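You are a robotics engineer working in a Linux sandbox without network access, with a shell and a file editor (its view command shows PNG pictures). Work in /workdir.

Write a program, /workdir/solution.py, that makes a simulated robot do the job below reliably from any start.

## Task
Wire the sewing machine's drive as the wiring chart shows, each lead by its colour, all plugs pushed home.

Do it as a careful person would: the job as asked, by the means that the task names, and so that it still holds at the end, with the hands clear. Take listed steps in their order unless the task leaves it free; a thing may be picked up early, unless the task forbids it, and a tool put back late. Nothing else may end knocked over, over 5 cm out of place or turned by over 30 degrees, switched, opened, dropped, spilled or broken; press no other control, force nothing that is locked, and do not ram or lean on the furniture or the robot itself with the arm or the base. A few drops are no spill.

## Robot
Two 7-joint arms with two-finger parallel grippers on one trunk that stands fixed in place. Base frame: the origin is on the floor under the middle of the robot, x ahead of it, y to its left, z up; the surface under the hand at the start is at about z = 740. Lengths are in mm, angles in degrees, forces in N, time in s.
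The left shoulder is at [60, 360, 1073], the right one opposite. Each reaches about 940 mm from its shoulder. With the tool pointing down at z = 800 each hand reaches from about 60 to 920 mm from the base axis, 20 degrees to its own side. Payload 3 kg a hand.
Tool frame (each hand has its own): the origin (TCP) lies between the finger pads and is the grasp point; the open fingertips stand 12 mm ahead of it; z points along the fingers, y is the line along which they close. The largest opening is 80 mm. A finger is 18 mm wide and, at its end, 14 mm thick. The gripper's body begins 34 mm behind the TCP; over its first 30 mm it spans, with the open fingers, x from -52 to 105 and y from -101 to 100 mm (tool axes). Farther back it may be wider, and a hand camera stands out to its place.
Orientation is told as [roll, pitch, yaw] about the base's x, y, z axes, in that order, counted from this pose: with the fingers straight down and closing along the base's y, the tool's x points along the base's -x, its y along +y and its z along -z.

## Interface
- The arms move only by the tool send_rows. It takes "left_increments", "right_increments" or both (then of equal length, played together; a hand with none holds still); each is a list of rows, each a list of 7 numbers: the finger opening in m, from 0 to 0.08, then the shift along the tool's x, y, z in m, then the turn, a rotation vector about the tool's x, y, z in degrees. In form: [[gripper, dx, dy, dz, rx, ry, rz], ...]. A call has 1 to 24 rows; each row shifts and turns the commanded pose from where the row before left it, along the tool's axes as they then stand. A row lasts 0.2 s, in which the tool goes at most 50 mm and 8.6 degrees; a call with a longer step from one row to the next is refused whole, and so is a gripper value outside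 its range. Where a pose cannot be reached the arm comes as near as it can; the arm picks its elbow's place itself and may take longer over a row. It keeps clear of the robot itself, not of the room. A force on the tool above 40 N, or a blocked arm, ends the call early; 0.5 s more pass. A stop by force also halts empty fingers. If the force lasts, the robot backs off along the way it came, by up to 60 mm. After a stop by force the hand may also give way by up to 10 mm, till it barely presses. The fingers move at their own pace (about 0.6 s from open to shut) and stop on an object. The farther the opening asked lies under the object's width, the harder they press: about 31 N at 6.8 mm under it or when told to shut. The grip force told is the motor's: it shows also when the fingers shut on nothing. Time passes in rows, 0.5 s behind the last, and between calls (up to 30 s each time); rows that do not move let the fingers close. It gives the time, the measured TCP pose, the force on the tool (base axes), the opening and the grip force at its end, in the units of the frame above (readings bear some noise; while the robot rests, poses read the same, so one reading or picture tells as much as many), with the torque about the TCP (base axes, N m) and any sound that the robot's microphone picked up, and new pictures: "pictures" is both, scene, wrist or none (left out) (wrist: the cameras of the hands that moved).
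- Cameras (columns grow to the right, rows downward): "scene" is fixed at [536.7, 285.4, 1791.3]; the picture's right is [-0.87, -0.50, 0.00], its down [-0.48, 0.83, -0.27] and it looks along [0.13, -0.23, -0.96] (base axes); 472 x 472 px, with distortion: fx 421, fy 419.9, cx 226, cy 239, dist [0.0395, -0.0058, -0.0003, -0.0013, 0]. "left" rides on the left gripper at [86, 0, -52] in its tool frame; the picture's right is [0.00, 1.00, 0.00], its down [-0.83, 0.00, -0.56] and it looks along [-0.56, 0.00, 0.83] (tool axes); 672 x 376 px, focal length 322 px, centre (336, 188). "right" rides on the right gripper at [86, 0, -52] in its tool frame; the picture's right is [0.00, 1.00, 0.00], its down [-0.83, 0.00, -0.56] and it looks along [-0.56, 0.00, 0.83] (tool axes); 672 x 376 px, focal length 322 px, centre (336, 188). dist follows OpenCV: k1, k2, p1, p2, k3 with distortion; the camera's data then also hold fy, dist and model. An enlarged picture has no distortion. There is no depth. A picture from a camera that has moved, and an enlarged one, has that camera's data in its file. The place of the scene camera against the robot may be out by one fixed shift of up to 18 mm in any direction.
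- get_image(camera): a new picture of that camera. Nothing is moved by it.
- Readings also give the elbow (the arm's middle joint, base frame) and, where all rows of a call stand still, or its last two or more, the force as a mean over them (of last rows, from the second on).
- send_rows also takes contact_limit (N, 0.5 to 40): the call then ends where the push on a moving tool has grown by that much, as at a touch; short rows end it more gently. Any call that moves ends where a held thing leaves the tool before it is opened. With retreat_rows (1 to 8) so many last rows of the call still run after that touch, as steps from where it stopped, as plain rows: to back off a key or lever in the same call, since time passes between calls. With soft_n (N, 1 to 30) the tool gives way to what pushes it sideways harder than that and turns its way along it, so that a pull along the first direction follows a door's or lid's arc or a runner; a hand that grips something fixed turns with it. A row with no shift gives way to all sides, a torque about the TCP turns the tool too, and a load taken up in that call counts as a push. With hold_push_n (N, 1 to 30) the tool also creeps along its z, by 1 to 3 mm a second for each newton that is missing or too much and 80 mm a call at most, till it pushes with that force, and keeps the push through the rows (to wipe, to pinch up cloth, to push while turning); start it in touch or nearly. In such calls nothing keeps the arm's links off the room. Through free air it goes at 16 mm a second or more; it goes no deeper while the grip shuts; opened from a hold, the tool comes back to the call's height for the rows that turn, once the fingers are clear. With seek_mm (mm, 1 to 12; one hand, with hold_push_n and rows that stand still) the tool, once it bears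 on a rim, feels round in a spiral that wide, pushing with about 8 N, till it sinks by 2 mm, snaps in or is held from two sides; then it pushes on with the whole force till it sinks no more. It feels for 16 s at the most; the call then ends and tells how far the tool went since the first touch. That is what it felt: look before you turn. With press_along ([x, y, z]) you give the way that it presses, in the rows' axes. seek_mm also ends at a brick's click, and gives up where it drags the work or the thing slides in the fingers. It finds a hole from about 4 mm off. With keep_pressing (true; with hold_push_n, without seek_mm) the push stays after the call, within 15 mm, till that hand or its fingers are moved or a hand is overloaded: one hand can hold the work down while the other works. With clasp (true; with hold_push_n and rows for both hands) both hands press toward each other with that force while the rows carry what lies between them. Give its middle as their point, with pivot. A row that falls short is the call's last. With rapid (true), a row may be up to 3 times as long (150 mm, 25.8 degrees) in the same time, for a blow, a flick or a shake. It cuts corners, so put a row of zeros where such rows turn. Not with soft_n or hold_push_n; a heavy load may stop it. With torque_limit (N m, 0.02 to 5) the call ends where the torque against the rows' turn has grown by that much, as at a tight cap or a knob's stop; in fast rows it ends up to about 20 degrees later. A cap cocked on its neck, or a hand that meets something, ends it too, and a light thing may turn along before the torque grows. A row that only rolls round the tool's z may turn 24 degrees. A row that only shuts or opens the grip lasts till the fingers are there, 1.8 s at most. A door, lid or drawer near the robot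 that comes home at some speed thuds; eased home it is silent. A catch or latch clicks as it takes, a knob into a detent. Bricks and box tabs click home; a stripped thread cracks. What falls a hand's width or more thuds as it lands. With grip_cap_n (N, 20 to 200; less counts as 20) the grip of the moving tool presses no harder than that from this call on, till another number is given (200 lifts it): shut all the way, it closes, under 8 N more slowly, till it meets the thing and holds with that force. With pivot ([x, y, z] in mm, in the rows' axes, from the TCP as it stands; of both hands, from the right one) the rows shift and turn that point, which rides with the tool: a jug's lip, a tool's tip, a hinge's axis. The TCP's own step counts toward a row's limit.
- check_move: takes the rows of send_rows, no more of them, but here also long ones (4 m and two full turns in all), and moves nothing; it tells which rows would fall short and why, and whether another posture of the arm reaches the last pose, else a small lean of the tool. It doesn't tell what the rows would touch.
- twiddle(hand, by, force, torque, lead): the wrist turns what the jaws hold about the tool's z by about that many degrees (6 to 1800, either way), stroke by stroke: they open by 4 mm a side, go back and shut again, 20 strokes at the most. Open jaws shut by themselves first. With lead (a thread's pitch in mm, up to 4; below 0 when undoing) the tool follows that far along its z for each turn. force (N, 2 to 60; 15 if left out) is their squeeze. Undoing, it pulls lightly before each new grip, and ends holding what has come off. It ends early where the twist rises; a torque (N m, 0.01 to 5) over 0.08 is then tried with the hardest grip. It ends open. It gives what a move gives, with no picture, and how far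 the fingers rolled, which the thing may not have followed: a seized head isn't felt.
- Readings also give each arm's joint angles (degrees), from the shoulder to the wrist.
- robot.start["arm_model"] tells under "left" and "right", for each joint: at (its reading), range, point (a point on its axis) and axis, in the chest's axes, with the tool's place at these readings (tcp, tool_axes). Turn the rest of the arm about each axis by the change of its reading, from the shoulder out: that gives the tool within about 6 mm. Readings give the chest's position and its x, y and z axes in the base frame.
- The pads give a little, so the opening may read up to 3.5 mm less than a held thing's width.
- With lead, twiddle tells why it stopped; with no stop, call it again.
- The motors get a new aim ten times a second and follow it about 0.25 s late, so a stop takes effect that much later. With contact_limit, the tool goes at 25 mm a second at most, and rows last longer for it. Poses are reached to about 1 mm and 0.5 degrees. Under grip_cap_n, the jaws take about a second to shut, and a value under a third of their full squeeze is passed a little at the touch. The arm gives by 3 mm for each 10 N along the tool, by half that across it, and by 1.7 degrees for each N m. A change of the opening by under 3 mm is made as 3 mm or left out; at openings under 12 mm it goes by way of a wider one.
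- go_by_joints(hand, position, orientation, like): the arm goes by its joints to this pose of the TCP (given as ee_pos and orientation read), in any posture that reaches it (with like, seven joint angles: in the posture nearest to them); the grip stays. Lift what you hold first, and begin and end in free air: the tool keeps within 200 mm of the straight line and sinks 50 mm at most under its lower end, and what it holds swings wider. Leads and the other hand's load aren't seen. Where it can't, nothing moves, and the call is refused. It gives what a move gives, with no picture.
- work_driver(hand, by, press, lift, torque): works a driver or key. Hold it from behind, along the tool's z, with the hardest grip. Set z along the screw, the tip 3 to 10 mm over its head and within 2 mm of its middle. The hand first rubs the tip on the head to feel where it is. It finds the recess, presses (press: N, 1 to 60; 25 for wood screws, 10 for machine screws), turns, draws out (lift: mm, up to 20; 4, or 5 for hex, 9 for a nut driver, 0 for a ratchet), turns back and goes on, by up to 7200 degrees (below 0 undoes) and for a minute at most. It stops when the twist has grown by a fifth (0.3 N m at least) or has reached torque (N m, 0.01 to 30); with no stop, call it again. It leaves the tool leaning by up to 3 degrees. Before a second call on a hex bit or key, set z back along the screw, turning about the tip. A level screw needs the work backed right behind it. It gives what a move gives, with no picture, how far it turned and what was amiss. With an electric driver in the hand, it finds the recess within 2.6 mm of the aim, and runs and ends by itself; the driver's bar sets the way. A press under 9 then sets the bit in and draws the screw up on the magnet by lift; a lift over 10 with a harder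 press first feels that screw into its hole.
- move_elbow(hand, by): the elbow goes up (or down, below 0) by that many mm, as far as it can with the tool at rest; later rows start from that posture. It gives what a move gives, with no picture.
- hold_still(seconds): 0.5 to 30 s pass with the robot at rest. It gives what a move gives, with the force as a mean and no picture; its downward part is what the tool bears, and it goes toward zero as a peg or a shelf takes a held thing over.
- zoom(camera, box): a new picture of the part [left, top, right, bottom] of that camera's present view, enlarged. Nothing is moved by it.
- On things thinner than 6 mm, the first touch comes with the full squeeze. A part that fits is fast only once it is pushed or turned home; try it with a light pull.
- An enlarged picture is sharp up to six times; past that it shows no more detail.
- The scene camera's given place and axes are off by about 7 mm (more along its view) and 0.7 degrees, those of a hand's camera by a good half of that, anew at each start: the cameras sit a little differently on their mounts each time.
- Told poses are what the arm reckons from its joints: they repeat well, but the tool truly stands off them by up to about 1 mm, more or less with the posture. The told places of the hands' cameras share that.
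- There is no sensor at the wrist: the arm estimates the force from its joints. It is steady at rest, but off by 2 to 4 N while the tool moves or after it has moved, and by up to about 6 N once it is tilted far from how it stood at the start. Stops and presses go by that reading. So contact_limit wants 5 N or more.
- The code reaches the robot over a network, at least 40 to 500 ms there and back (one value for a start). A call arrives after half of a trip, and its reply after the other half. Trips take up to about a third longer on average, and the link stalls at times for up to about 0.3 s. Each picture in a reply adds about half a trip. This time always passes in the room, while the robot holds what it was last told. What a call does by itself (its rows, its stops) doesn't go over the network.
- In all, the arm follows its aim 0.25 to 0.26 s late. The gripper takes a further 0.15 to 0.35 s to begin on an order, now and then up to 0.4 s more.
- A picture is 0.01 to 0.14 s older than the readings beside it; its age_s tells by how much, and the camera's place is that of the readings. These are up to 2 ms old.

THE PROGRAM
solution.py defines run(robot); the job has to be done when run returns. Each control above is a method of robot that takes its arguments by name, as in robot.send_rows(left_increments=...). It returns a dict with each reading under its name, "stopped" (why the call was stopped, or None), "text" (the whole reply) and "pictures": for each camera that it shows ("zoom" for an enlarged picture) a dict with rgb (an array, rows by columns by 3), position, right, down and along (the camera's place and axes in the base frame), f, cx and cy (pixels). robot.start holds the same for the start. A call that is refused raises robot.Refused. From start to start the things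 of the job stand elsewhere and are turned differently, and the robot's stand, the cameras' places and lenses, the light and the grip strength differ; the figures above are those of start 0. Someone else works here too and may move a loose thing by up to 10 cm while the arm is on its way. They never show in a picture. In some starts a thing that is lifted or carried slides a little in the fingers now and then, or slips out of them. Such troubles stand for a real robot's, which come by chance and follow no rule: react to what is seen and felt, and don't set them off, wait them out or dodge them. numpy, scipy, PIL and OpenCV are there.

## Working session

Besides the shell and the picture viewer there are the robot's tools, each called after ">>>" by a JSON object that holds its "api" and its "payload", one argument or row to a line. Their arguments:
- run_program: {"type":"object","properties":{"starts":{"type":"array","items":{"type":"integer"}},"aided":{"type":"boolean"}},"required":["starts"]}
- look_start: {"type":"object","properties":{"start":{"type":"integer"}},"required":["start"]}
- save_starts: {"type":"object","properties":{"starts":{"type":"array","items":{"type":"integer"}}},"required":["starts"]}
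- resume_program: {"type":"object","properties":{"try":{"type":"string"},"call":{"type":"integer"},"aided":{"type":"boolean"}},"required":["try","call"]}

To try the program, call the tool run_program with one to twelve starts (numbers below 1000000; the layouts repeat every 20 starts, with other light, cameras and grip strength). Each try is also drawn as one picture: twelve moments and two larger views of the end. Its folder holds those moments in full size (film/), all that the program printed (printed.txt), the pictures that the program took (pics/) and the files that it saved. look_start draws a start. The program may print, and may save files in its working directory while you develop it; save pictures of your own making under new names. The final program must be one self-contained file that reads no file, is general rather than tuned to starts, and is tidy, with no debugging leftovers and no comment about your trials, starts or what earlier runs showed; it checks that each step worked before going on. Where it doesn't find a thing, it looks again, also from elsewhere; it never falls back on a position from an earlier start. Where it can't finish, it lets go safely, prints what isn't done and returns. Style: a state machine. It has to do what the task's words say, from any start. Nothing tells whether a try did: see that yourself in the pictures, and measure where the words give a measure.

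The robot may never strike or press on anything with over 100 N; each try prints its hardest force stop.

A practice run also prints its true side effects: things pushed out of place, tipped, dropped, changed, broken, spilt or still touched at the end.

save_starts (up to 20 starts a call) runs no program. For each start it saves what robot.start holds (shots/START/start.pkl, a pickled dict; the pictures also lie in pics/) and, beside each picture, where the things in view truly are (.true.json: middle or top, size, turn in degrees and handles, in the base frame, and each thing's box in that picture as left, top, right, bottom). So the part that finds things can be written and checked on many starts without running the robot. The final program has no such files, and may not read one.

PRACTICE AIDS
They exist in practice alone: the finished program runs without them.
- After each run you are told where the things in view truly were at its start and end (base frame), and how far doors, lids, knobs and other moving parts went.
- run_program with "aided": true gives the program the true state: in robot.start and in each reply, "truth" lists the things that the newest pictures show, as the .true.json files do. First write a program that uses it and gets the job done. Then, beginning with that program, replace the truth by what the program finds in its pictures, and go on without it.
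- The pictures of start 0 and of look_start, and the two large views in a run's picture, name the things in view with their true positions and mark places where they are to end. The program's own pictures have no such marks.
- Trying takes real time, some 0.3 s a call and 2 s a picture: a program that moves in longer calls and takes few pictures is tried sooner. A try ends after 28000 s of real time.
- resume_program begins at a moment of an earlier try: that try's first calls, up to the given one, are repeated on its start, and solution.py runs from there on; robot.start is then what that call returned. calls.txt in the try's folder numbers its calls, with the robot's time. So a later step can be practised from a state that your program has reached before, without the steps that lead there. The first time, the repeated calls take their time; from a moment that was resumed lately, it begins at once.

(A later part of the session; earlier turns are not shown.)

>>> {"api": "run_program", "payload": {
  "starts": [120,121,122,123,124,125,138,139,146,150,157,159]
}}

```text
start 120: the program ran to its end; ended at 1169 s after 703 calls; force stops 0; side effects: none; picture: runs/054_start120/film.png
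truly, at the start (base frame, mm): red lead middle [710.0, 291.0, 743.0]; red plug middle [697.0, 145.0, 749.0], turned -23.0 degrees; red plug middle [664.0, 159.0, 749.0], turned -23.0 degrees; yellow lead middle [574.0, 376.0, 744.0]; yellow plug middle [609.0, 234.0, 747.0], turned 8.0 degrees; yellow plug middle [573.0, 235.0, 747.0], turned 5.0 degrees; green lead middle [541.0, 336.0, 743.0]; green plug middle [532.0, 192.0, 747.0], turned -9.0 degrees; green plug middle [497.0, 199.0, 747.0], turned -9.0 degrees; blue lead middle [617.0, -113.0, 744.0]; blue plug middle [700.0, -1.0, 747.0], turned -24.0 degrees; blue plug middle [668.0, 27.0, 747.0], turned -28.0 degrees; black lead middle [601.0, -61.0, 744.0]; black plug middle [609.0, 80.0, 746.0], turned 6.0 degrees; black plug middle [573.0, 80.0, 746.0], turned 1.0 degrees; white lead middle [481.0, -169.0, 743.0]
truly, at the end (base frame, mm): red lead middle [605.0, 245.0, 755.0]; red plug middle [732.0, 355.0, 774.0], turned 90.0 degrees; red plug middle [732.0, 159.0, 774.0], turned 90.0 degrees; yellow lead middle [595.0, 270.0, 754.0]; yellow plug middle [732.0, 296.0, 774.0], turned 88.0 degrees; yellow plug middle [732.0, 198.0, 774.0], turned 89.0 degrees; green lead middle [625.0, 293.0, 757.0]; green plug middle [732.0, 465.0, 774.0], turned 90.0 degrees; green plug middle [732.0, 119.0, 774.0], turned 90.0 degrees; blue lead middle [596.0, -44.0, 753.0]; blue plug middle [732.0, -97.0, 774.0], turned -90.0 degrees; blue plug middle [732.0, 42.0, 774.0], turned -90.0 degrees; black lead middle [623.0, -54.0, 760.0]; black plug middle [731.0, -198.0, 774.0], turned -91.0 degrees; black plug middle [731.0, 80.0, 774.0], turned -89.0 degrees; white lead middle [611.0, -141.0, 763.0]
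move_aside: the left hand is held up at [524. 338. 766.]

start 121: the program ran to its end; ended at 1159 s after 651 calls; force stops 0; side effects: none; picture: runs/054_start121/film.png
truly, at the start (base frame, mm): red lead middle [582.0, 223.0, 748.0]; red plug middle [653.0, 98.0, 749.0], turned 21.0 degrees; red plug middle [619.0, 85.0, 749.0], turned 21.0 degrees; yellow lead middle [585.0, 393.0, 743.0]; yellow plug middle [546.0, 254.0, 747.0], turned -23.0 degrees; yellow plug middle [513.0, 268.0, 747.0], turned -23.0 degrees; green lead middle [480.0, 263.0, 743.0]; green plug middle [548.0, 134.0, 747.0], turned 14.0 degrees; green plug middle [513.0, 125.0, 747.0], turned 14.0 degrees; blue lead middle [651.0, -171.0, 743.0]; blue plug middle [642.0, -27.0, 747.0], turned 11.0 degrees; blue plug middle [607.0, -34.0, 747.0], turned 11.0 degrees; black lead middle [549.0, -153.0, 743.0]; black plug middle [564.0, -11.0, 746.0], turned 1.0 degrees; black plug middle [528.0, -12.0, 746.0], turned 1.0 degrees; white lead middle [450.0, -227.0, 743.0]
truly, at the end (base frame, mm): red lead middle [547.0, 257.0, 755.0]; red plug middle [682.0, 355.0, 774.0], turned 90.0 degrees; red plug middle [682.0, 159.0, 774.0], turned 89.0 degrees; yellow lead middle [543.0, 257.0, 755.0]; yellow plug middle [682.0, 295.0, 774.0], turned 90.0 degrees; yellow plug middle [682.0, 198.0, 774.0], turned 90.0 degrees; green lead middle [577.0, 291.0, 755.0]; green plug middle [682.0, 465.0, 774.0], turned 90.0 degrees; green plug middle [682.0, 120.0, 774.0], turned 90.0 degrees; blue lead middle [548.0, -47.0, 755.0]; blue plug middle [683.0, -97.0, 774.0], turned -90.0 degrees; blue plug middle [682.0, 42.0, 774.0], turned -89.0 degrees; black lead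 middle [562.0, -68.0, 756.0]; black plug middle [681.0, -198.0, 774.0], turned -90.0 degrees; black plug middle [681.0, 81.0, 774.0], turned -90.0 degrees; white lead middle [564.0, -121.0, 757.0]

start 122: the program ran to its end; ended at 1184 s after 660 calls; force stops 0; side effects: none; picture: runs/054_start122/film.png
truly, at the start (base frame, mm): red lead middle [691.0, 337.0, 743.0]; red plug middle [681.0, 193.0, 749.0], turned -11.0 degrees; red plug middle [645.0, 200.0, 749.0], turned -11.0 degrees; yellow lead middle [527.0, 310.0, 743.0]; yellow plug middle [573.0, 182.0, 747.0], turned 2.0 degrees; yellow plug middle [544.0, 162.0, 747.0], turned 20.0 degrees; green lead middle [501.0, 427.0, 745.0]; green plug middle [515.0, 290.0, 747.0], turned -2.0 degrees; green plug middle [487.0, 278.0, 747.0], turned 1.0 degrees; blue lead middle [631.0, -158.0, 743.0]; blue plug middle [666.0, -18.0, 747.0], turned -7.0 degrees; blue plug middle [631.0, -14.0, 747.0], turned -7.0 degrees; black lead middle [573.0, -32.0, 743.0]; black plug middle [662.0, 79.0, 746.0], turned -28.0 degrees; black plug middle [631.0, 97.0, 746.0], turned -34.0 degrees; white lead middle [526.0, -119.0, 744.0]
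truly, at the end (base frame, mm): red lead middle [602.0, 306.0, 753.0]; red plug middle [732.0, 405.0, 774.0], turned 90.0 degrees; red plug middle [732.0, 209.0, 774.0], turned 90.0 degrees; yellow lead middle [593.0, 314.0, 754.0]; yellow plug middle [732.0, 346.0, 774.0], turned 90.0 degrees; yellow plug middle [732.0, 248.0, 773.0], turned 90.0 degrees; green lead middle [625.0, 341.0, 758.0]; green plug middle [732.0, 515.0, 774.0], turned 92.0 degrees; green plug middle [732.0, 170.0, 774.0], turned 90.0 degrees; blue lead middle [598.0, 1.0, 752.0]; blue plug middle [732.0, -47.0, 774.0], turned -90.0 degrees; blue plug middle [732.0, 92.0, 774.0], turned -90.0 degrees; black lead middle [610.0, -8.0, 755.0]; black plug middle [731.0, -147.0, 774.0], turned -91.0 degrees; black plug middle [731.0, 131.0, 774.0], turned -89.0 degrees; white lead middle [612.0, -91.0, 756.0]
carry: the left hand is held up at [695. 518. 789.]

start 123: the program ran to its end; ended at 1156 s after 693 calls; force stops 0; side effects: none; picture: runs/054_start123/film.png
truly, at the start (base frame, mm): red lead middle [573.0, 408.0, 743.0]; red plug middle [606.0, 267.0, 749.0], turned 6.0 degrees; red plug middle [570.0, 264.0, 749.0], turned 6.0 degrees; yellow lead middle [505.0, 235.0, 743.0]; yellow plug middle [565.0, 104.0, 747.0], turned 17.0 degrees; yellow plug middle [531.0, 93.0, 747.0], turned 17.0 degrees; green lead middle [415.0, 423.0, 743.0]; green plug middle [437.0, 280.0, 747.0], turned 1.0 degrees; green plug middle [401.0, 279.0, 747.0], turned 1.0 degrees; blue lead middle [585.0, -205.0, 743.0]; blue plug middle [578.0, -59.0, 747.0], turned 19.0 degrees; blue plug middle [544.0, -70.0, 747.0], turned 19.0 degrees; black lead middle [451.0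, -147.0, 744.0]; black plug middle [498.0, -8.0, 746.0], turned -14.0 degrees; black plug middle [465.0, -10.0, 746.0], turned -12.0 degrees; white lead middle [423.0, -38.0, 743.0]
truly, at the end (base frame, mm): red lead middle [500.0, 259.0, 753.0]; red plug middle [632.0, 355.0, 774.0], turned 90.0 degrees; red plug middle [632.0, 159.0, 774.0], turned 90.0 degrees; yellow lead middle [493.0, 245.0, 753.0]; yellow plug middle [632.0, 295.0, 774.0], turned 90.0 degrees; yellow plug middle [632.0, 198.0, 774.0], turned 90.0 degrees; green lead middle [525.0, 293.0, 759.0]; green plug middle [632.0, 465.0, 774.0], turned 90.0 degrees; green plug middle [632.0, 120.0, 774.0], turned 90.0 degrees; blue lead middle [495.0, -41.0, 752.0]; blue plug middle [631.0, -97.0, 774.0], turned -89.0 degrees; blue plug middle [632.0, 42.0, 774.0], turned -89.0 degrees; black lead middle [511.0, -57.0, 756.0]; black plug middle [631.0, -198.0, 774.0], turned -90.0 degrees; black plug middle [631.0, 81.0, 774.0], turned -90.0 degrees; white lead middle [511.0, -140.0, 757.0]
approach: the white plug is not where it was seen

start 124: the program ran to its end; ended at 1186 s after 759 calls; force stops 1, the hardest at 40 N; side effects: none; picture: runs/054_start124/film.png
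truly, at the start (base frame, mm): red lead middle [614.0, 191.0, 743.0]; red plug middle [606.0, 45.0, 749.0], turned -21.0 degrees; red plug middle [572.0, 58.0, 749.0], turned -21.0 degrees; yellow lead middle [521.0, 187.0, 743.0]; yellow plug middle [468.0, 53.0, 747.0], turned -29.0 degrees; yellow plug middle [436.0, 70.0, 747.0], turned -29.0 degrees; green lead middle [421.0, 297.0, 743.0]; green plug middle [442.0, 154.0, 747.0], turned 1.0 degrees; green plug middle [406.0, 153.0, 747.0], turned 1.0 degrees; blue lead middle [514.0, -188.0, 744.0]; blue plug middle [581.0, -60.0, 747.0], turned -20.0 degrees; blue plug middle [548.0, -48.0, 747.0], turned -20.0 degrees; black lead middle [482.0, -206.0, 745.0]; black plug middle [491.0, -62.0, 746.0], turned -3.0 degrees; black plug middle [464.0, -68.0, 746.0], turned -3.0 degrees; white lead middle [425.0, -243.0, 743.0]
truly, at the end (base frame, mm): red lead middle [501.0, 196.0, 753.0]; red plug middle [632.0, 305.0, 774.0], turned 90.0 degrees; red plug middle [630.0, 109.0, 773.0], turned 90.0 degrees; yellow lead middle [583.0, 119.0, 762.0]; yellow plug middle [632.0, 245.0, 774.0], turned 92.0 degrees; yellow plug middle [632.0, 148.0, 774.0], turned 90.0 degrees; green lead middle [525.0, 236.0, 754.0]; green plug middle [632.0, 415.0, 774.0], turned 92.0 degrees; green plug middle [632.0, 69.0, 774.0], turned 90.0 degrees; blue lead middle [494.0, -76.0, 753.0]; blue plug middle [632.0, -147.0, 774.0], turned -90.0 degrees; blue plug middle [632.0, -8.0, 774.0], turned -90.0 degrees; black lead middle [511.0, -107.0, 756.0]; black plug middle [631.0, -248.0, 774.0], turned -90.0 degrees; black plug middle [631.0, 31.0, 774.0], turned -90.0 degrees; white lead middle [511.0, -190.0, 755.0]
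take: the fingers met something at the blue plug
not done: the plug in the socket 2 has not snapped home

start 125: the program ran to its end; ended at 1069 s after 653 calls; force stops 0; side effects: none; picture: runs/054_start125/film.png
truly, at the start (base frame, mm): red lead middle [556.0, 190.0, 748.0]; red plug middle [524.0, 68.0, 749.0], turned 3.0 degrees; red plug middle [488.0, 67.0, 749.0], turned 3.0 degrees; yellow lead middle [559.0, 268.0, 743.0]; yellow plug middle [599.0, 129.0, 747.0], turned 9.0 degrees; yellow plug middle [563.0, 124.0, 747.0], turned 9.0 degrees; green lead middle [482.0, 279.0, 743.0]; green plug middle [514.0, 138.0, 747.0], turned 5.0 degrees; green plug middle [478.0, 135.0, 747.0], turned 5.0 degrees; blue lead middle [563.0, -194.0, 743.0]; blue plug middle [582.0, -51.0, 747.0], turned 0.0 degrees; blue plug middle [546.0, -51.0, 747.0], turned 0.0 degrees; black lead middle [463.0, -173.0, 743.0]; black plug middle [502.0, -36.0, 746.0], turned -9.0 degrees; black plug middle [466.0, -31.0, 746.0], turned -9.0 degrees; white lead middle [344.0, -228.0, 728.0]
truly, at the end (base frame, mm): red lead middle [510.0, 240.0, 759.0]; red plug middle [632.0, 305.0, 774.0], turned 90.0 degrees; red plug middle [632.0, 109.0, 774.0], turned 90.0 degrees; yellow lead middle [495.0, 211.0, 753.0]; yellow plug middle [632.0, 245.0, 774.0], turned 90.0 degrees; yellow plug middle [632.0, 148.0, 774.0], turned 90.0 degrees; green lead middle [525.0, 242.0, 758.0]; green plug middle [632.0, 415.0, 774.0], turned 91.0 degrees; green plug middle [632.0, 70.0, 774.0], turned 90.0 degrees; blue lead middle [496.0, -92.0, 752.0]; blue plug middle [632.0, -147.0, 774.0], turned -90.0 degrees; blue plug middle [632.0, -8.0, 774.0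], turned -89.0 degrees; black lead middle [510.0, -106.0, 756.0]; black plug middle [631.0, -248.0, 774.0], turned -91.0 degrees; black plug middle [631.0, 31.0, 774.0], turned -90.0 degrees; white lead middle [511.0, -192.0, 757.0]

start 138: the program ran to its end; ended at 1621 s after 917 calls; force stops 3, the hardest at 40 N; side effects: none; picture: runs/054_start138/film.png
truly, at the start (base frame, mm): red lead middle [541.0, 124.0, 743.0]; red plug middle [541.0, -19.0, 749.0], turned -5.0 degrees; red plug middle [505.0, -17.0, 749.0], turned -5.0 degrees; yellow lead middle [478.0, 306.0, 743.0]; yellow plug middle [514.0, 166.0, 747.0], turned 7.0 degrees; yellow plug middle [478.0, 162.0, 747.0], turned 7.0 degrees; green lead middle [390.0, 170.0, 743.0]; green plug middle [436.0, 33.0, 747.0], turned 11.0 degrees; green plug middle [401.0, 26.0, 747.0], turned 11.0 degrees; blue lead middle [536.0, -238.0, 743.0]; blue plug middle [580.0, -100.0, 747.0], turned -11.0 degrees; blue plug middle [545.0, -94.0, 747.0], turned -11.0 degrees; black lead middle [475.0, -299.0, 743.0]; black plug middle [501.0, -159.0, 746.0], turned -3.0 degrees; black plug middle [465.0, -157.0, 746.0], turned -3.0 degrees; white lead middle [428.0, -183.0, 743.0]
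truly, at the end (base frame, mm): red lead middle [509.0, 162.0, 755.0]; red plug middle [632.0, 255.0, 774.0], turned 90.0 degrees; red plug middle [632.0, 59.0, 774.0], turned 90.0 degrees; yellow lead middle [517.0, 138.0, 761.0]; yellow plug middle [631.0, 195.0, 774.0], turned 91.0 degrees; yellow plug middle [632.0, 98.0, 774.0], turned 90.0 degrees; green lead middle [524.0, 188.0, 759.0]; green plug middle [632.0, 365.0, 774.0], turned 91.0 degrees; green plug middle [632.0, 20.0, 774.0], turned 89.0 degrees; blue lead middle [494.0, -125.0, 754.0]; blue plug middle [633.0, -197.0, 774.0], turned -90.0 degrees; blue plug middle [632.0, -59.0, 774.0], turned -89.0 degrees; black lead middle [511.0, -164.0, 756.0]; black plug middle [631.0, -298.0, 774.0], turned -90.0 degrees; black plug middle [631.0, -19.0, 774.0], turned -90.0 degrees; white lead middle [527.0, -201.0, 762.0]
carry: the yellow plug has slipped
straddle: the left hand is held up at [605. 190. 789.]
straddle: the left hand is held up at [605. 189. 789.]
straddle: the left hand is held up at [606. 189. 790.]
take: the fingers met something at the red plug
take: the fingers met something at the red plug
approach: the white plug is not where it was seen
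straddle: the left hand is held up at [607. 192. 790.]
straddle: the left hand is held up at [607. 191. 790.]
straddle: the left hand is held up at [607. 192. 790.]
carry: the left hand is held up at [609. 198. 762.]
carry: the left hand is held up at [524. 198. 847.]
carry: the left hand is held up at [534. 195. 801.]
carry: the right hand is held up at [536. -86. 816.]

start 139: the program ran to its end; ended at 1348 s after 765 calls; force stops 0; side effects: none; picture: runs/054_start139/film.png
truly, at the start (base frame, mm): red lead middle [709.0, 181.0, 743.0]; red plug middle [707.0, 37.0, 749.0], turned -8.0 degrees; red plug middle [671.0, 42.0, 749.0], turned -8.0 degrees; yellow lead middle [551.0, 190.0, 743.0]; yellow plug middle [556.0, 47.0, 747.0], turned -4.0 degrees; yellow plug middle [520.0, 48.0, 747.0], turned -6.0 degrees; green lead middle [580.0, 274.0, 744.0]; green plug middle [637.0, 147.0, 747.0], turned 10.0 degrees; green plug middle [599.0, 125.0, 747.0], turned 14.0 degrees; blue lead middle [709.0, -267.0, 743.0]; blue plug middle [681.0, -124.0, 747.0], turned 36.0 degrees; blue plug middle [652.0, -145.0, 747.0], turned 36.0 degrees; black lead middle [614.0, -172.0, 743.0]; black plug middle [640.0, -33.0, 746.0], turned 29.0 degrees; black plug middle [609.0, -50.0, 746.0], turned 29.0 degrees; white lead middle [495.0, -166.0, 743.0]
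truly, at the end (base frame, mm): red lead middle [604.0, 210.0, 753.0]; red plug middle [732.0, 305.0, 774.0], turned 90.0 degrees; red plug middle [732.0, 109.0, 774.0], turned 90.0 degrees; yellow lead middle [592.0, 204.0, 756.0]; yellow plug middle [732.0, 245.0, 774.0], turned 90.0 degrees; yellow plug middle [732.0, 147.0, 774.0], turned 90.0 degrees; green lead middle [625.0, 242.0, 758.0]; green plug middle [732.0, 415.0, 774.0], turned 91.0 degrees; green plug middle [732.0, 70.0, 774.0], turned 89.0 degrees; blue lead middle [596.0, -86.0, 752.0]; blue plug middle [731.0, -147.0, 774.0], turned -90.0 degrees; blue plug middle [732.0, -8.0, 774.0], turned -90.0 degrees; black lead middle [616.0, -96.0, 755.0]; black plug middle [731.0, -248.0, 774.0], turned -90.0 degrees; black plug middle [731.0, 30.0, 774.0], turned -89.0 degrees; white lead middle [634.0, -145.0, 772.0]
carry: the right hand is held up at [ 697. -146.  790.]

start 146: the program ran to its end; ended at 1127 s after 616 calls; force stops 0; side effects: none; picture: runs/054_start146/film.png
truly, at the start (base frame, mm): red lead middle [640.0, 150.0, 743.0]; red plug middle [604.0, 9.0, 749.0], turned -30.0 degrees; red plug middle [573.0, 27.0, 749.0], turned -30.0 degrees; yellow lead middle [525.0, 142.0, 743.0]; yellow plug middle [498.0, 5.0, 747.0], turned -11.0 degrees; yellow plug middle [462.0, 11.0, 747.0], turned -11.0 degrees; green lead middle [381.0, 206.0, 724.0]; green plug middle [476.0, 103.0, 747.0], turned 37.0 degrees; green plug middle [447.0, 82.0, 747.0], turned 36.0 degrees; blue lead middle [641.0, -236.0, 744.0]; blue plug middle [665.0, -95.0, 747.0], turned -4.0 degrees; blue plug middle [633.0, -93.0, 747.0], turned 8.0 degrees; black lead middle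 [591.0, -202.0, 744.0]; black plug middle [572.0, -61.0, 746.0], turned 14.0 degrees; black plug middle [537.0, -69.0, 746.0], turned 16.0 degrees; white lead middle [472.0, -253.0, 743.0]
truly, at the end (base frame, mm): red lead middle [560.0, 157.0, 761.0]; red plug middle [682.0, 255.0, 774.0], turned 90.0 degrees; red plug middle [682.0, 59.0, 774.0], turned -90.0 degrees; yellow lead middle [544.0, 166.0, 755.0]; yellow plug middle [682.0, 196.0, 774.0], turned 89.0 degrees; yellow plug middle [682.0, 98.0, 774.0], turned 90.0 degrees; green lead middle [577.0, 195.0, 763.0]; green plug middle [682.0, 365.0, 774.0], turned 91.0 degrees; green plug middle [682.0, 20.0, 774.0], turned 89.0 degrees; blue lead middle [577.0, -154.0, 756.0]; blue plug middle [682.0, -197.0, 774.0], turned -91.0 degrees; blue plug middle [682.0, -58.0, 775.0], turned -90.0 degrees; black lead middle [576.0, -143.0, 768.0]; black plug middle [681.0, -298.0, 774.0], turned -90.0 degrees; black plug middle [681.0, -19.0, 774.0], turned -90.0 degrees; white lead middle [562.0, -240.0, 756.0]

start 150: the program ran to its end; ended at 1238 s after 669 calls; force stops 0; side effects: none; picture: runs/054_start150/film.png
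truly, at the start (base frame, mm): red lead middle [573.0, 264.0, 743.0]; red plug middle [594.0, 121.0, 749.0], turned 1.0 degrees; red plug middle [558.0, 120.0, 749.0], turned 1.0 degrees; yellow lead middle [468.0, 343.0, 743.0]; yellow plug middle [504.0, 203.0, 747.0], turned 7.0 degrees; yellow plug middle [468.0, 198.0, 747.0], turned 7.0 degrees; green lead middle [367.0, 245.0, 742.0]; green plug middle [420.0, 111.0, 747.0], turned 14.0 degrees; green plug middle [385.0, 102.0, 747.0], turned 14.0 degrees; blue lead middle [582.0, -154.0, 743.0]; blue plug middle [608.0, -13.0, 747.0], turned -2.0 degrees; blue plug middle [572.0, -9.0, 747.0], turned -3.0 degrees; black lead middle [525.0, -191.0, 744.0]; black plug middle [488.0, -52.0, 746.0], turned 23.0 degrees; black plug middle [457.0, -68.0, 746.0], turned 27.0 degrees; white lead middle [465.0, 2.0, 743.0]
truly, at the end (base frame, mm): red lead middle [499.0, 258.0, 753.0]; red plug middle [632.0, 355.0, 774.0], turned 90.0 degrees; red plug middle [632.0, 159.0, 774.0], turned 90.0 degrees; yellow lead middle [492.0, 254.0, 755.0]; yellow plug middle [632.0, 295.0, 774.0], turned 90.0 degrees; yellow plug middle [632.0, 198.0, 774.0], turned 90.0 degrees; green lead middle [525.0, 293.0, 760.0]; green plug middle [632.0, 465.0, 774.0], turned 91.0 degrees; green plug middle [632.0, 120.0, 774.0], turned 90.0 degrees; blue lead middle [498.0, -45.0, 755.0]; blue plug middle [632.0, -97.0, 774.0], turned -90.0 degrees; blue plug middle [632.0, 42.0, 774.0], turned -90.0 degrees; black lead middle [512.0, -66.0, 756.0]; black plug middle [631.0, -198.0, 774.0], turned -90.0 degrees; black plug middle [631.0, 81.0, 774.0], turned -90.0 degrees; white lead middle [518.0, -117.0, 757.0]

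start 157: the program ran to its end; ended at 947 s after 603 calls; force stops 0; side effects: none; picture: runs/054_start157/film.png
truly, at the start (base frame, mm): red lead middle [477.0, 154.0, 743.0]; red plug middle [546.0, 27.0, 749.0], turned 21.0 degrees; red plug middle [513.0, 14.0, 749.0], turned 21.0 degrees; yellow lead middle [398.0, 114.0, 743.0]; yellow plug middle [446.0, -25.0, 747.0], turned 15.0 degrees; yellow plug middle [410.0, -27.0, 747.0], turned 8.0 degrees; green lead middle [303.0, 191.0, 741.0]; green plug middle [365.0, 68.0, 747.0], turned 21.0 degrees; green plug middle [340.0, 47.0, 747.0], turned 13.0 degrees; blue lead middle [500.0, -362.0, 743.0]; blue plug middle [535.0, -222.0, 747.0], turned -7.0 degrees; blue plug middle [499.0, -218.0, 747.0], turned -7.0 degrees; black lead middle [449.0, -273.0, 743.0]; black plug middle [496.0, -139.0, 746.0], turned -12.0 degrees; black plug middle [461.0, -131.0, 746.0], turned -12.0 degrees; white lead middle [313.0, -376.0, 740.0]
truly, at the end (base frame, mm): red lead middle [450.0, 109.0, 752.0]; red plug middle [582.0, 205.0, 774.0], turned 90.0 degrees; red plug middle [582.0, 9.0, 774.0], turned 90.0 degrees; yellow lead middle [444.0, 116.0, 755.0]; yellow plug middle [582.0, 145.0, 774.0], turned 90.0 degrees; yellow plug middle [582.0, 47.0, 774.0], turned 90.0 degrees; green lead middle [475.0, 142.0, 759.0]; green plug middle [582.0, 315.0, 774.0], turned 91.0 degrees; green plug middle [582.0, -31.0, 774.0], turned 90.0 degrees; blue lead middle [446.0, -195.0, 753.0]; blue plug middle [582.0, -247.0, 774.0], turned -90.0 degrees; blue plug middle [582.0, -109.0, 774.0], turned -90.0 degrees; black lead middle [460.0, -207.0, 756.0]; black plug middle [581.0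, -348.0, 774.0], turned -90.0 degrees; black plug middle [581.0, -70.0, 774.0], turned -90.0 degrees; white lead middle [462.0, -292.0, 756.0]

start 159: the program ran to its end; ended at 1702 s after 960 calls; force stops 1, the hardest at 40 N; side effects: none; picture: runs/054_start159/film.png
truly, at the start (base frame, mm): red lead middle [709.0, 181.0, 743.0]; red plug middle [707.0, 37.0, 749.0], turned -8.0 degrees; red plug middle [671.0, 42.0, 749.0], turned -8.0 degrees; yellow lead middle [551.0, 190.0, 743.0]; yellow plug middle [556.0, 47.0, 747.0], turned -4.0 degrees; yellow plug middle [520.0, 48.0, 747.0], turned -6.0 degrees; green lead middle [580.0, 274.0, 744.0]; green plug middle [637.0, 147.0, 747.0], turned 11.0 degrees; green plug middle [599.0, 125.0, 747.0], turned 14.0 degrees; blue lead middle [709.0, -267.0, 743.0]; blue plug middle [681.0, -123.0, 747.0], turned 36.0 degrees; blue plug middle [652.0, -144.0, 747.0], turned 36.0 degrees; black lead middle [614.0, -171.0, 743.0]; black plug middle [640.0, -33.0, 746.0], turned 29.0 degrees; black plug middle [609.0, -50.0, 746.0], turned 29.0 degrees; white lead middle [496.0, -166.0, 743.0]
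truly, at the end (base frame, mm): red lead middle [604.0, 207.0, 754.0]; red plug middle [732.0, 305.0, 774.0], turned 90.0 degrees; red plug middle [732.0, 109.0, 774.0], turned 90.0 degrees; yellow lead middle [595.0, 201.0, 755.0]; yellow plug middle [732.0, 245.0, 774.0], turned 90.0 degrees; yellow plug middle [732.0, 148.0, 774.0], turned 90.0 degrees; green lead middle [626.0, 243.0, 756.0]; green plug middle [732.0, 415.0, 774.0], turned 90.0 degrees; green plug middle [732.0, 70.0, 774.0], turned 90.0 degrees; blue lead middle [576.0, -168.0, 750.0]; blue plug middle [733.0, -147.0, 774.0], turned -90.0 degrees; blue plug middle [593.0, -74.0, 754.0], turned -19.0 degrees; black lead middle [616.0, -95.0, 754.0]; black plug middle [730.0, -247.0, 774.0], turned -91.0 degrees; black plug middle [731.0, 30.0, 774.0], turned -89.0 degrees; white lead middle [612.0, -192.0, 756.0]
straddle: the right hand is held up at [ 613. -101.  777.]
straddle: the right hand is held up at [613. -97. 778.]
straddle: the right hand is held up at [ 616. -104.  776.]
straddle: the right hand is held up at [621. -54. 777.]
straddle: the right hand is held up at [620. -50. 778.]
straddle: the right hand is held up at [627. -48. 779.]
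straddle: the right hand is held up at [588. -83. 777.]
straddle: the right hand is held up at [585. -78. 777.]
not done: the blue lead is not in the socket 5
```

```bash
cd /workdir; cat dev/pm.py dev/mkres2.py dev/g.py; cat dev/dbg.py | head -120
```

```text
# usage: pm.py RUN hand [high] : montage of a final-build run's pictures
import sys,glob,json,cv2,numpy as np,os
run,hand=sys.argv[1:3]; a,b=int(sys.argv[3]),int(sys.argv[4])
ims=[]
for f in sorted(glob.glob(f'/workdir/runs/{run}/pics/*_{hand}.png')):
    n=int(os.path.basename(f).split('_')[0]); j=json.load(open(f[:-4]+'.json'))
    pos=j.get('position') or j.get('camera',{}).get('position')
    if not a<=n<=b or pos[2]<float(os.environ.get('ZMIN',1000)): continue
    im=cv2.imread(f)[::-1,::-1]; im=np.ascontiguousarray(im[int(os.environ.get('T',60)):,60:620]); z=float(os.environ.get('Z',0.7)); im=cv2.resize(im,None,fx=z,fy=z,interpolation=cv2.INTER_AREA)
    cv2.putText(im,str(n),(3,16),0,0.6,(255,0,255),2); ims.append(im)
C=int(os.environ.get('C',4))
while len(ims)%C: ims.append(ims[0]*0)
cv2.imwrite('/workdir/v/m.png',np.vstack([np.hstack(ims[i:i+C]) for i in range(0,len(ims),C)]))
print(len(ims))
# usage: mkres2.py RUN hand 'seated names' body : like mkres, for runs of the final build (sockets from the survey's pictures)
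import sys,subprocess
args=sys.argv[1:]; sys.argv=['x']
exec(open('/workdir/dev/ends2.py').read())
run,hand,names,body=args[0],args[1],args[2].split(),open(args[3]).read()
d='/workdir/runs/'+run
m=pickle.load(open('/workdir/shots/%s/start.pkl'%run.split('start')[1],'rb'))
model={k:m[k] for k in ('arm_model','chest position')}
cache=d+'/survey.pk'
if not os.path.exists(cache):
    sockets={};mounts={}
    for h,side in (('right',-1),('left',1)):
        fs=sorted(glob.glob(d+'/pics/*_%s.png'%h),key=lambda f:int(os.path.basename(f).split('_')[0]))[1:5]
        wide,*close=map(pic,fs); shift,_=camera_shift(wide); middle,_=find_control_unit(wide.remounted(np.r_[shift,0,0,0]))
        s,mt=locate_sockets(wide,close,shift,middle,side); sockets[h]={k:v.tolist() for k,v in s.items()}; mounts[h]=mt.tolist()
    pickle.dump((sockets,mounts),open(cache,'wb'))
sockets,mounts=pickle.load(open(cache,'rb'))
seated={n:(sockets['right'] if COLOURS[n] in ('black','blue','white') else sockets['left'])[n] for n in SOCKET_KINDS if (n in names) != (names[0]=='not')}
src=open('/workdir/dev/mkres.py').read()
exec(src[src.index("subprocess.run"):])
def go(j):
    c = Hand.can_reach; n = [0]
    def can(self, p, a):
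        r = c(self, p, a)
        if self is j.other and _state[0] == 'turn_over' and np.allclose(p, self.aim[0]):
            n[0] += 1; log('  NOTE can', r); return r and n[0] != 1
        return r
    Hand.can_reach = can
    run_from(j, j.look)


import pickle, time, builtins, traceback
np.set_printoptions(precision=1, suppress=True, linewidth=200)
_log = open('log.txt', 'w'); _n = [0]; _T = [0.0]; _job = [None]; _state = ['']; _calls = [0]
def log(*a): builtins.print('%6.1f c%d' % (_T[0], _calls[0]), *a, file=_log, flush=True)
def print(*a): log('PRINT', *a)
def _plug(p): return p and '%s(%.1f %.1f %.0f m%.2f)' % (p.colour, p.x, p.y, p.yaw, p.match)
def _g(g): return g and '%s %s (%.0f %.0f %.0f) sk%.0f ln%.0f op%.0f%s c%.1f' % (_plug(g.plug), g.hold.upper(), g.x, g.y, g.yaw, g.skew, g.lean, g.opening, ' RUN%d' % g.run_in if g.run_in else '', g.cost)
class _Robot:
    def __init__(s, r): s.r = r; s.start = r.start; s.Refused = r.Refused; s.truth = None
    def __getattr__(s, name):
        def call(**kw):
            try: rep = getattr(s.r, name)(**kw)
            except s.Refused as e: _calls[0] += 1; log('   REFUSED', name, e); raise
            _calls[0] += 1
            _T[0] = rep.get('t', _T[0]); s.truth = rep.get('truth')
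            h = kw.get('hand') or ('left' if 'left_increments' in kw else 'right')
            if name == 'check_move' and 'short' in rep['text']: log('    SHORT', rep['text'][:200])
            if h + '_ee_pos' in rep:
                opt = {k: v for k, v in kw.items() if k in ('contact_limit', 'hold_push_n', 'seek_mm', 'seconds')}
                extra = [l for l in rep['text'].split('\n') if l and not l.startswith(('t:', 'left_', 'right_', 'chest', 'stops so far')) and 'joints allow' not in l]
                extra = [l.replace('the force on the tool changed by as much as was asked', 'touch').split('; the commanded')[0].replace('(the readings are from after the stop)', '').replace(' hand)', ')') for l in extra]
                log('   ', name[:4], h[0], opt or '', rep[h + '_ee_pos'], rep[h + '_orientation'], 'F', rep[h + '_ft_force'], *(('T', rep[h + '_ft_torque']) if rep['stopped'] else ()), 'w', rep[h + '_grip_width'], rep[h + '_finger_force'], 'J', np.round(rep[h + '_joint angles']).astype(int), '|'.join(extra)[:400])
            return rep
        return call
def keep(name, view, **extra):
    _n[0] += 1
    j = _job[0]
    d = dict(view.__dict__, truth=j.robot.truth, tcp=j.hand.tcp, tool=j.hand.axes, width=j.hand.width, sockets=j.sockets.get(j.hand), seated=dict(j.bench.seated) if j.bench else {}, socket=j.socket,
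             plug=j.grasp and dict(j.grasp.plug.__dict__), hand=j.hand.name, mount=j.hand.mount, call=_calls[0], **extra)
    pickle.dump(d, open('%03d_%s.pkl' % (_n[0], name), 'wb')); log('    pic %03d_%s' % (_n[0], name))
_look = Hand.look
def _look2(self, *a, **k):
    v = _look(self, *a, **k); keep(_state[0], v); return v
Hand.look = _look2
EXTRA_AFTER = ()
_gaps = Job.gaps
def _gaps2(self):
    g = _gaps(self)
    if _state[0] == 'check': log('  NOTE gaps', ' '.join('%s:%.1f%s' % (k[:3], v, '(%+.1f)' % (v - self.home_gaps[k]) if abs(v - self.home_gaps.get(k, v)) > 1.2 else '') for k, v in g.items()))
    return g
Job.gaps = _gaps2
def _wrap(name):
    f = getattr(Job, name)
    def g(self):
        _state[0] = name; log('STATE', name, self.hand.name); t = time.process_time(); c0 = _calls[0]; z0 = self.hand.tcp[2] - TABLE
        r = f(self)
        if name == 'shed': log('  NOTE SHED c%d' % c0)
        if name == 'choose':
            log('  plugs', *[_plug(p) for p in self.plugs or []])
            log('  grasp', _g(self.grasp) + ' %s' % self.socket if r.__name__ == 'approach' else '-> ' + r.__name__, 'cpu %.1f' % (time.process_time() - t))
        if name in ('move_aside', 'take_back', 'tug'): log('  NOTE spot', _g(self.grasp).split(') ', 1)[1], 'w', self.hand.width)
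        if name == 'survey': log('  sockets', self.sockets[self.hand], self.hand.mount)
        if name == 'take': log('  NOTE took w %.1f dz %.1f' % (self.hand.width, self.hand.tcp[2] - self.grasp.pose()[0][2]), r.__name__)
        if name == 'touch_face': log('  NOTE face hold %.1f' % (self.sockets[self.hand][self.socket][0] - self.touch[0] - TIP_LENGTHS[self.grasp.plug.kind] - BODY_END), r.__name__)
        if name in ('enter', 'push_home'): log('  NOTE', name, 'n%d' % (_calls[0] - c0), self.hand.tcp - self.touch, 'snap' * ('snap' in self.hand.heard))
        if name == 'push_from_behind': log('  NOTE behind', self.hand.tcp - self.sockets[self.hand][self.socket], 'snap' * ('snap' in self.hand.heard))
        if name == 'unhook': log('  NOTE UNHOOK c%d z%d' % (c0, z0))
        if name == 'turn_over': log('  NOTE TURNED w', self.hand.width)
        if name in EXTRA_AFTER: _state[0] = 'after_' + name; self.hand.look()
        return r
    g.__name__ = name; setattr(Job, name, g)
for _s in ('change_hands survey look approach take move_aside put_down rise carry touch_face enter push_home take_back push_from_behind reach_behind check recover finish hold_out turn_over unhook straddle choose shed tug').split():
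    if hasattr(Job, _s): _wrap(_s)
def run(robot):
    pickle.dump({k: robot.start[k] for k in ('arm_model', 'chest position')}, open('model.pk', 'wb'))
    j = _job[0] = Job(_Robot(robot))
    try: j.run()
    except Exception: log(traceback.format_exc()); raise
    builtins.print('END t=%d' % _T[0], 'vacant', [n for c in CHART for n in j.vacant(c)], 'tries', sum(j.tries[c] for c in CHART), 'troubles', j.troubles)
```

```bash
cd /workdir && ls runs/054_start159/pics | grep png | sort -n | tr '\n' ' '; echo; ls runs/054_start124/pics | grep png | sort -n | tr '\n' ' '
```

```text
000_left.png 000_right.png 000_scene.png 002_right.png 007_right.png 010_right.png 012_right.png 016_right.png 021_right.png 066_right.png 070_right.png 093_right.png 098_right.png 140_right.png 144_right.png 165_right.png 170_right.png 192_right.png 196_right.png 238_right.png 242_left.png 246_left.png 249_left.png 251_left.png 254_left.png 258_left.png 299_left.png 304_left.png 324_left.png 328_left.png 348_left.png 353_left.png 375_left.png 379_left.png 442_left.png 445_left.png 465_left.png 468_left.png 506_left.png 510_right.png 513_right.png 551_right.png 556_left.png 559_left.png 602_left.png 608_right.png 611_right.png 654_right.png 657_right.png 671_right.png 674_right.png 687_right.png 690_right.png 703_right.png 706_right.png 727_right.png 730_right.png 768_right.png 772_left.png 776_left.png 814_left.png 819_right.png 822_right.png 841_right.png 844_right.png 857_right.png 861_right.png 874_right.png 877_right.png 889_right.png 892_right.png 914_right.png 917_right.png 938_right.png 941_right.png 954_right.png 958_right.png 973_left.png 976_left.png 1015_left.png 1020_right.png 
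000_left.png 000_right.png 000_scene.png 002_right.png 007_right.png 010_right.png 012_right.png 016_right.png 020_right.png 067_right.png 071_right.png 118_right.png 123_right.png 140_right.png 145_right.png 166_right.png 170_right.png 212_right.png 217_left.png 220_left.png 222_left.png 224_left.png 227_left.png 233_left.png 273_left.png 277_left.png 298_left.png 301_left.png 321_left.png 326_left.png 346_left.png 351_left.png 389_left.png 393_left.png 431_left.png 436_right.png 439_right.png 478_right.png 482_left.png 486_left.png 524_left.png 528_right.png 531_right.png 570_right.png 573_left.png 576_left.png 649_left.png 684_left.png 688_right.png 692_right.png 733_left.png 736_left.png 778_left.png 812_left.png 815_right.png 
```

```bash
cd /workdir && C=4 Z=0.66 python dev/pm.py 054_start159 right 10 1100
```

```text
28
```

View /workdir/v/m.png

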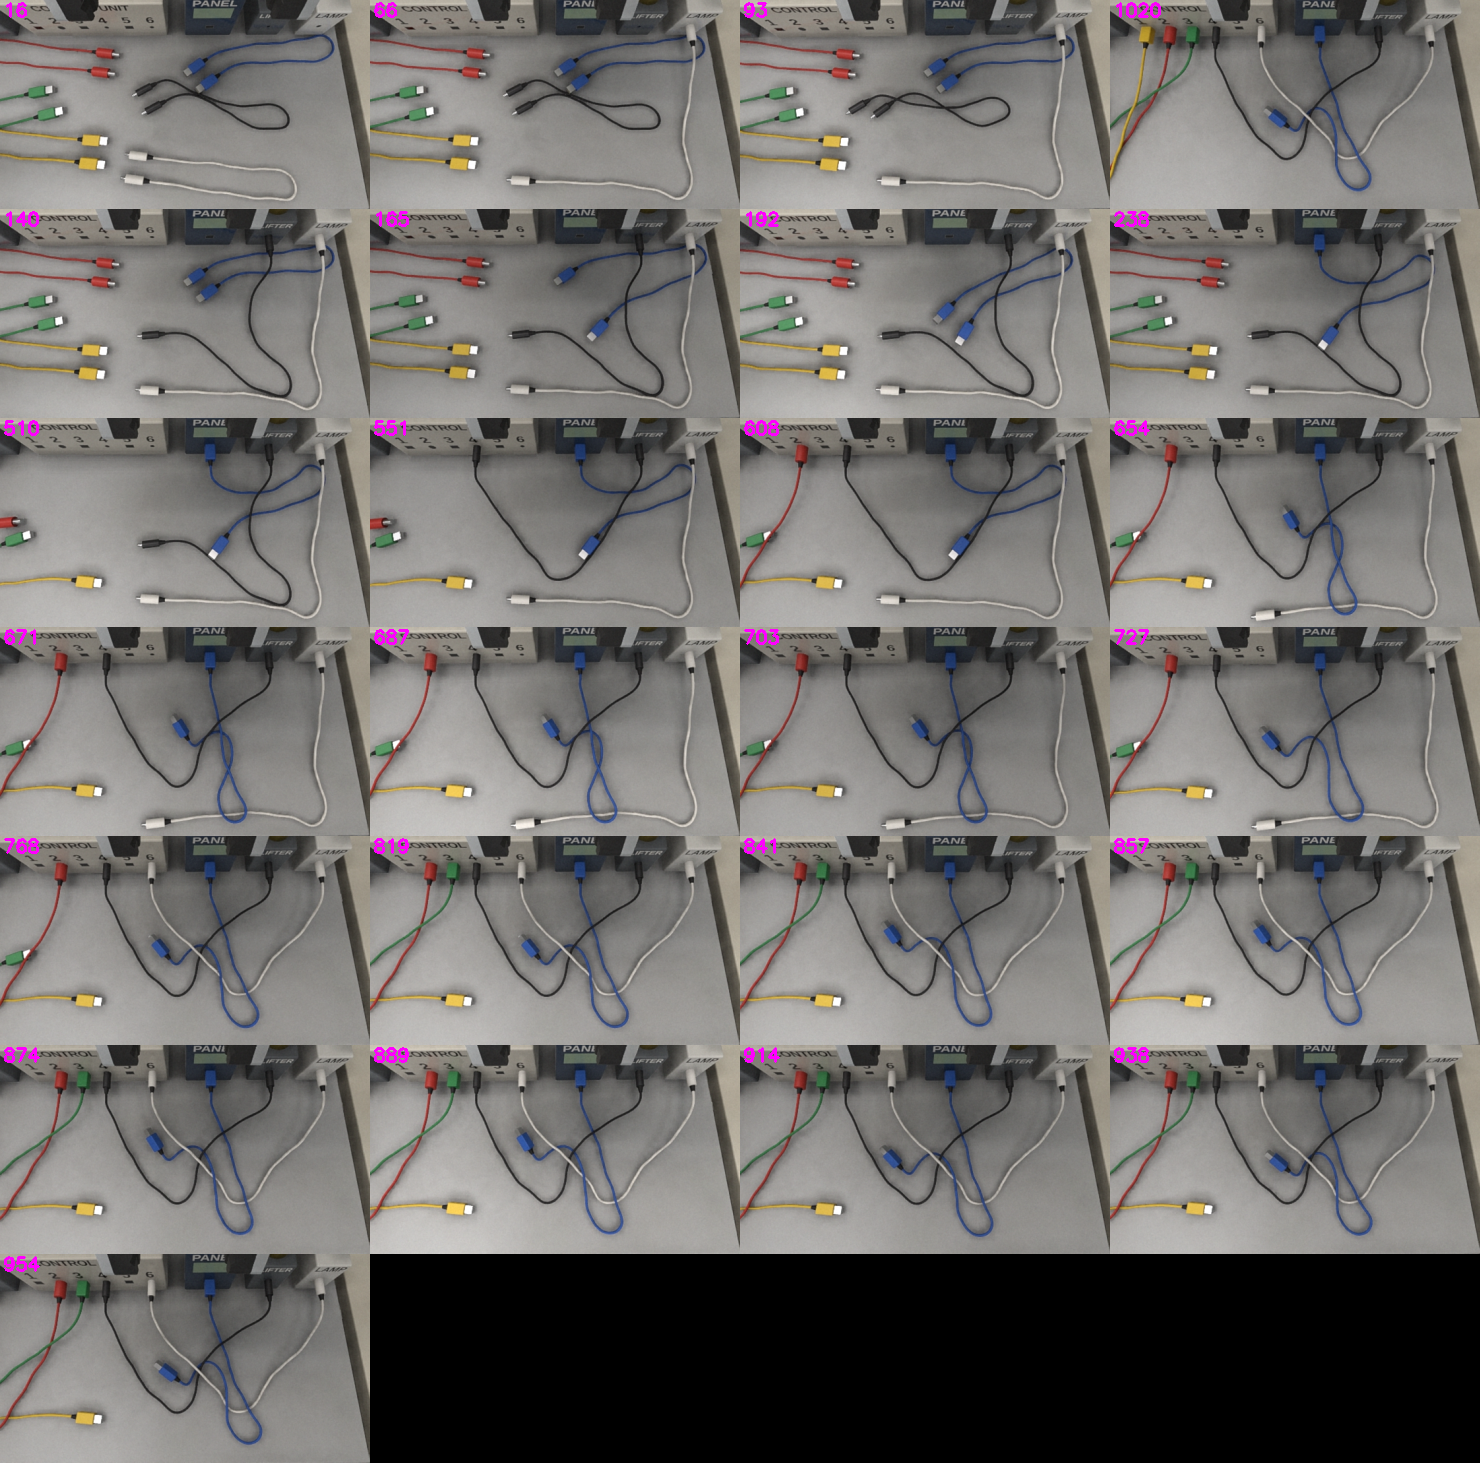

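```bash
cd /workdir && python - <<'E'
import cv2,numpy as np
ims=[]
for n in (611,657,674,706,822,861,892,958):
    im=cv2.imread('runs/054_start159/pics/%03d_right.png'%n)[20:330,156:516].copy(); cv2.putText(im,str(n),(3,16),0,0.6,(255,0,255),2); ims.append(im)
cv2.imwrite('v/m.png',np.vstack([np.hstack(ims[:4]),np.hstack(ims[4:])]))
E
sed -n 545,670p runs/054_start159/calls.txt | grep -n get_image; sed -n 566,615p runs/054_start159/calls.txt | awk '{printf "%s:%s:%s ",$1,$2,substr($4,1,4)}'
```

```text
6:550 978.6 s get_image
11:555 989.0 s get_image
14:558 997.2 s get_image
56:600 1082.4 s get_image
59:603 1088.8 s get_image
72:616 1109.6 s get_image
75:619 1116.1 s get_image
88:632 1137.3 s get_image
91:635 1143.6 s get_image
103:647 1163.2 s get_image
106:650 1169.7 s get_image
566:1013.3:chec 567:1014.8:send 568:1015.0:chec 569:1023.0:send 570:1025.2:go_b 571:1025.5:chec 572:1027.6:send 573:1027.8:chec 574:1029.2:send 575:1030.7:send 576:1031.7:send 577:1033.1:send 578:1034.0:send 579:1036.6:send 580:1043.5:send 581:1046.3:send 582:1046.5:chec 583:1049.0:send 584:1049.2:chec 585:1058.3:send 586:1058.6:chec 587:1059.6:send 588:1059.9:chec 589:1061.2:send 590:1064.5:send 591:1065.4:send 592:1066.8:send 593:1067.0:chec 594:1069.2:send 595:1069.5:chec 596:1071.5:send 597:1071.7:chec 598:1078.5:send 599:1082.1:go_b 600:1082.4:get_ 601:1086.8:go_b 602:1088.5:send 603:1088.8:get_ 604:1089.2:chec 605:1091.6:send 606:1092.8:send 607:1094.8:send 608:1095.1:chec 609:1097.3:send 610:1098.4:send 611:1098.7:chec 612:1100.6:send 613:1100.9:chec 614:1107.5:send 615:1109.3:go_b 
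```

View /workdir/v/m.png

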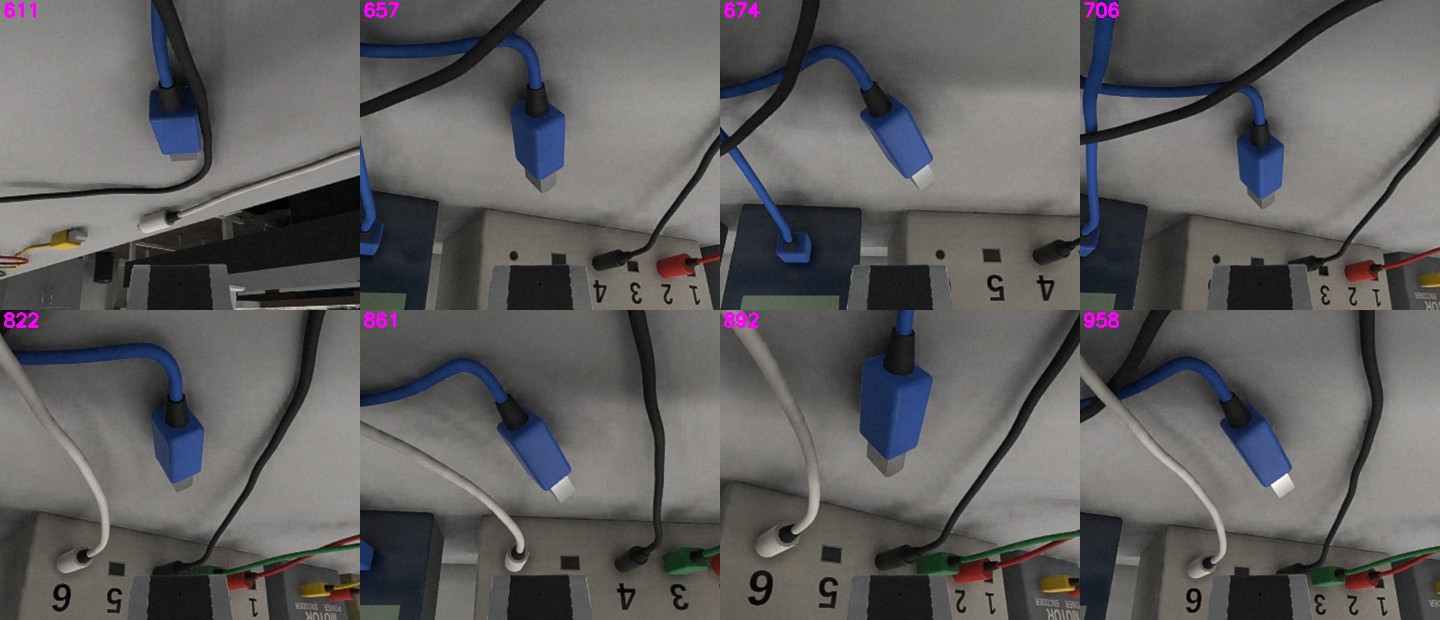

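>>> {"api": "save_starts", "payload": {
  "starts": [124,138,159]
}}

```text
shots/124: start.pkl, pics/000_scene.true.json, pics/000_right.true.json, pics/000_left.true.json
shots/138: start.pkl, pics/000_scene.true.json, pics/000_right.true.json, pics/000_left.true.json
shots/159: start.pkl, pics/000_scene.true.json, pics/000_right.true.json, pics/000_left.true.json
```

```bash
cd /workdir && C=3 Z=0.88 python dev/pm.py 054_start124 left 225 1100
```

```text
15
```

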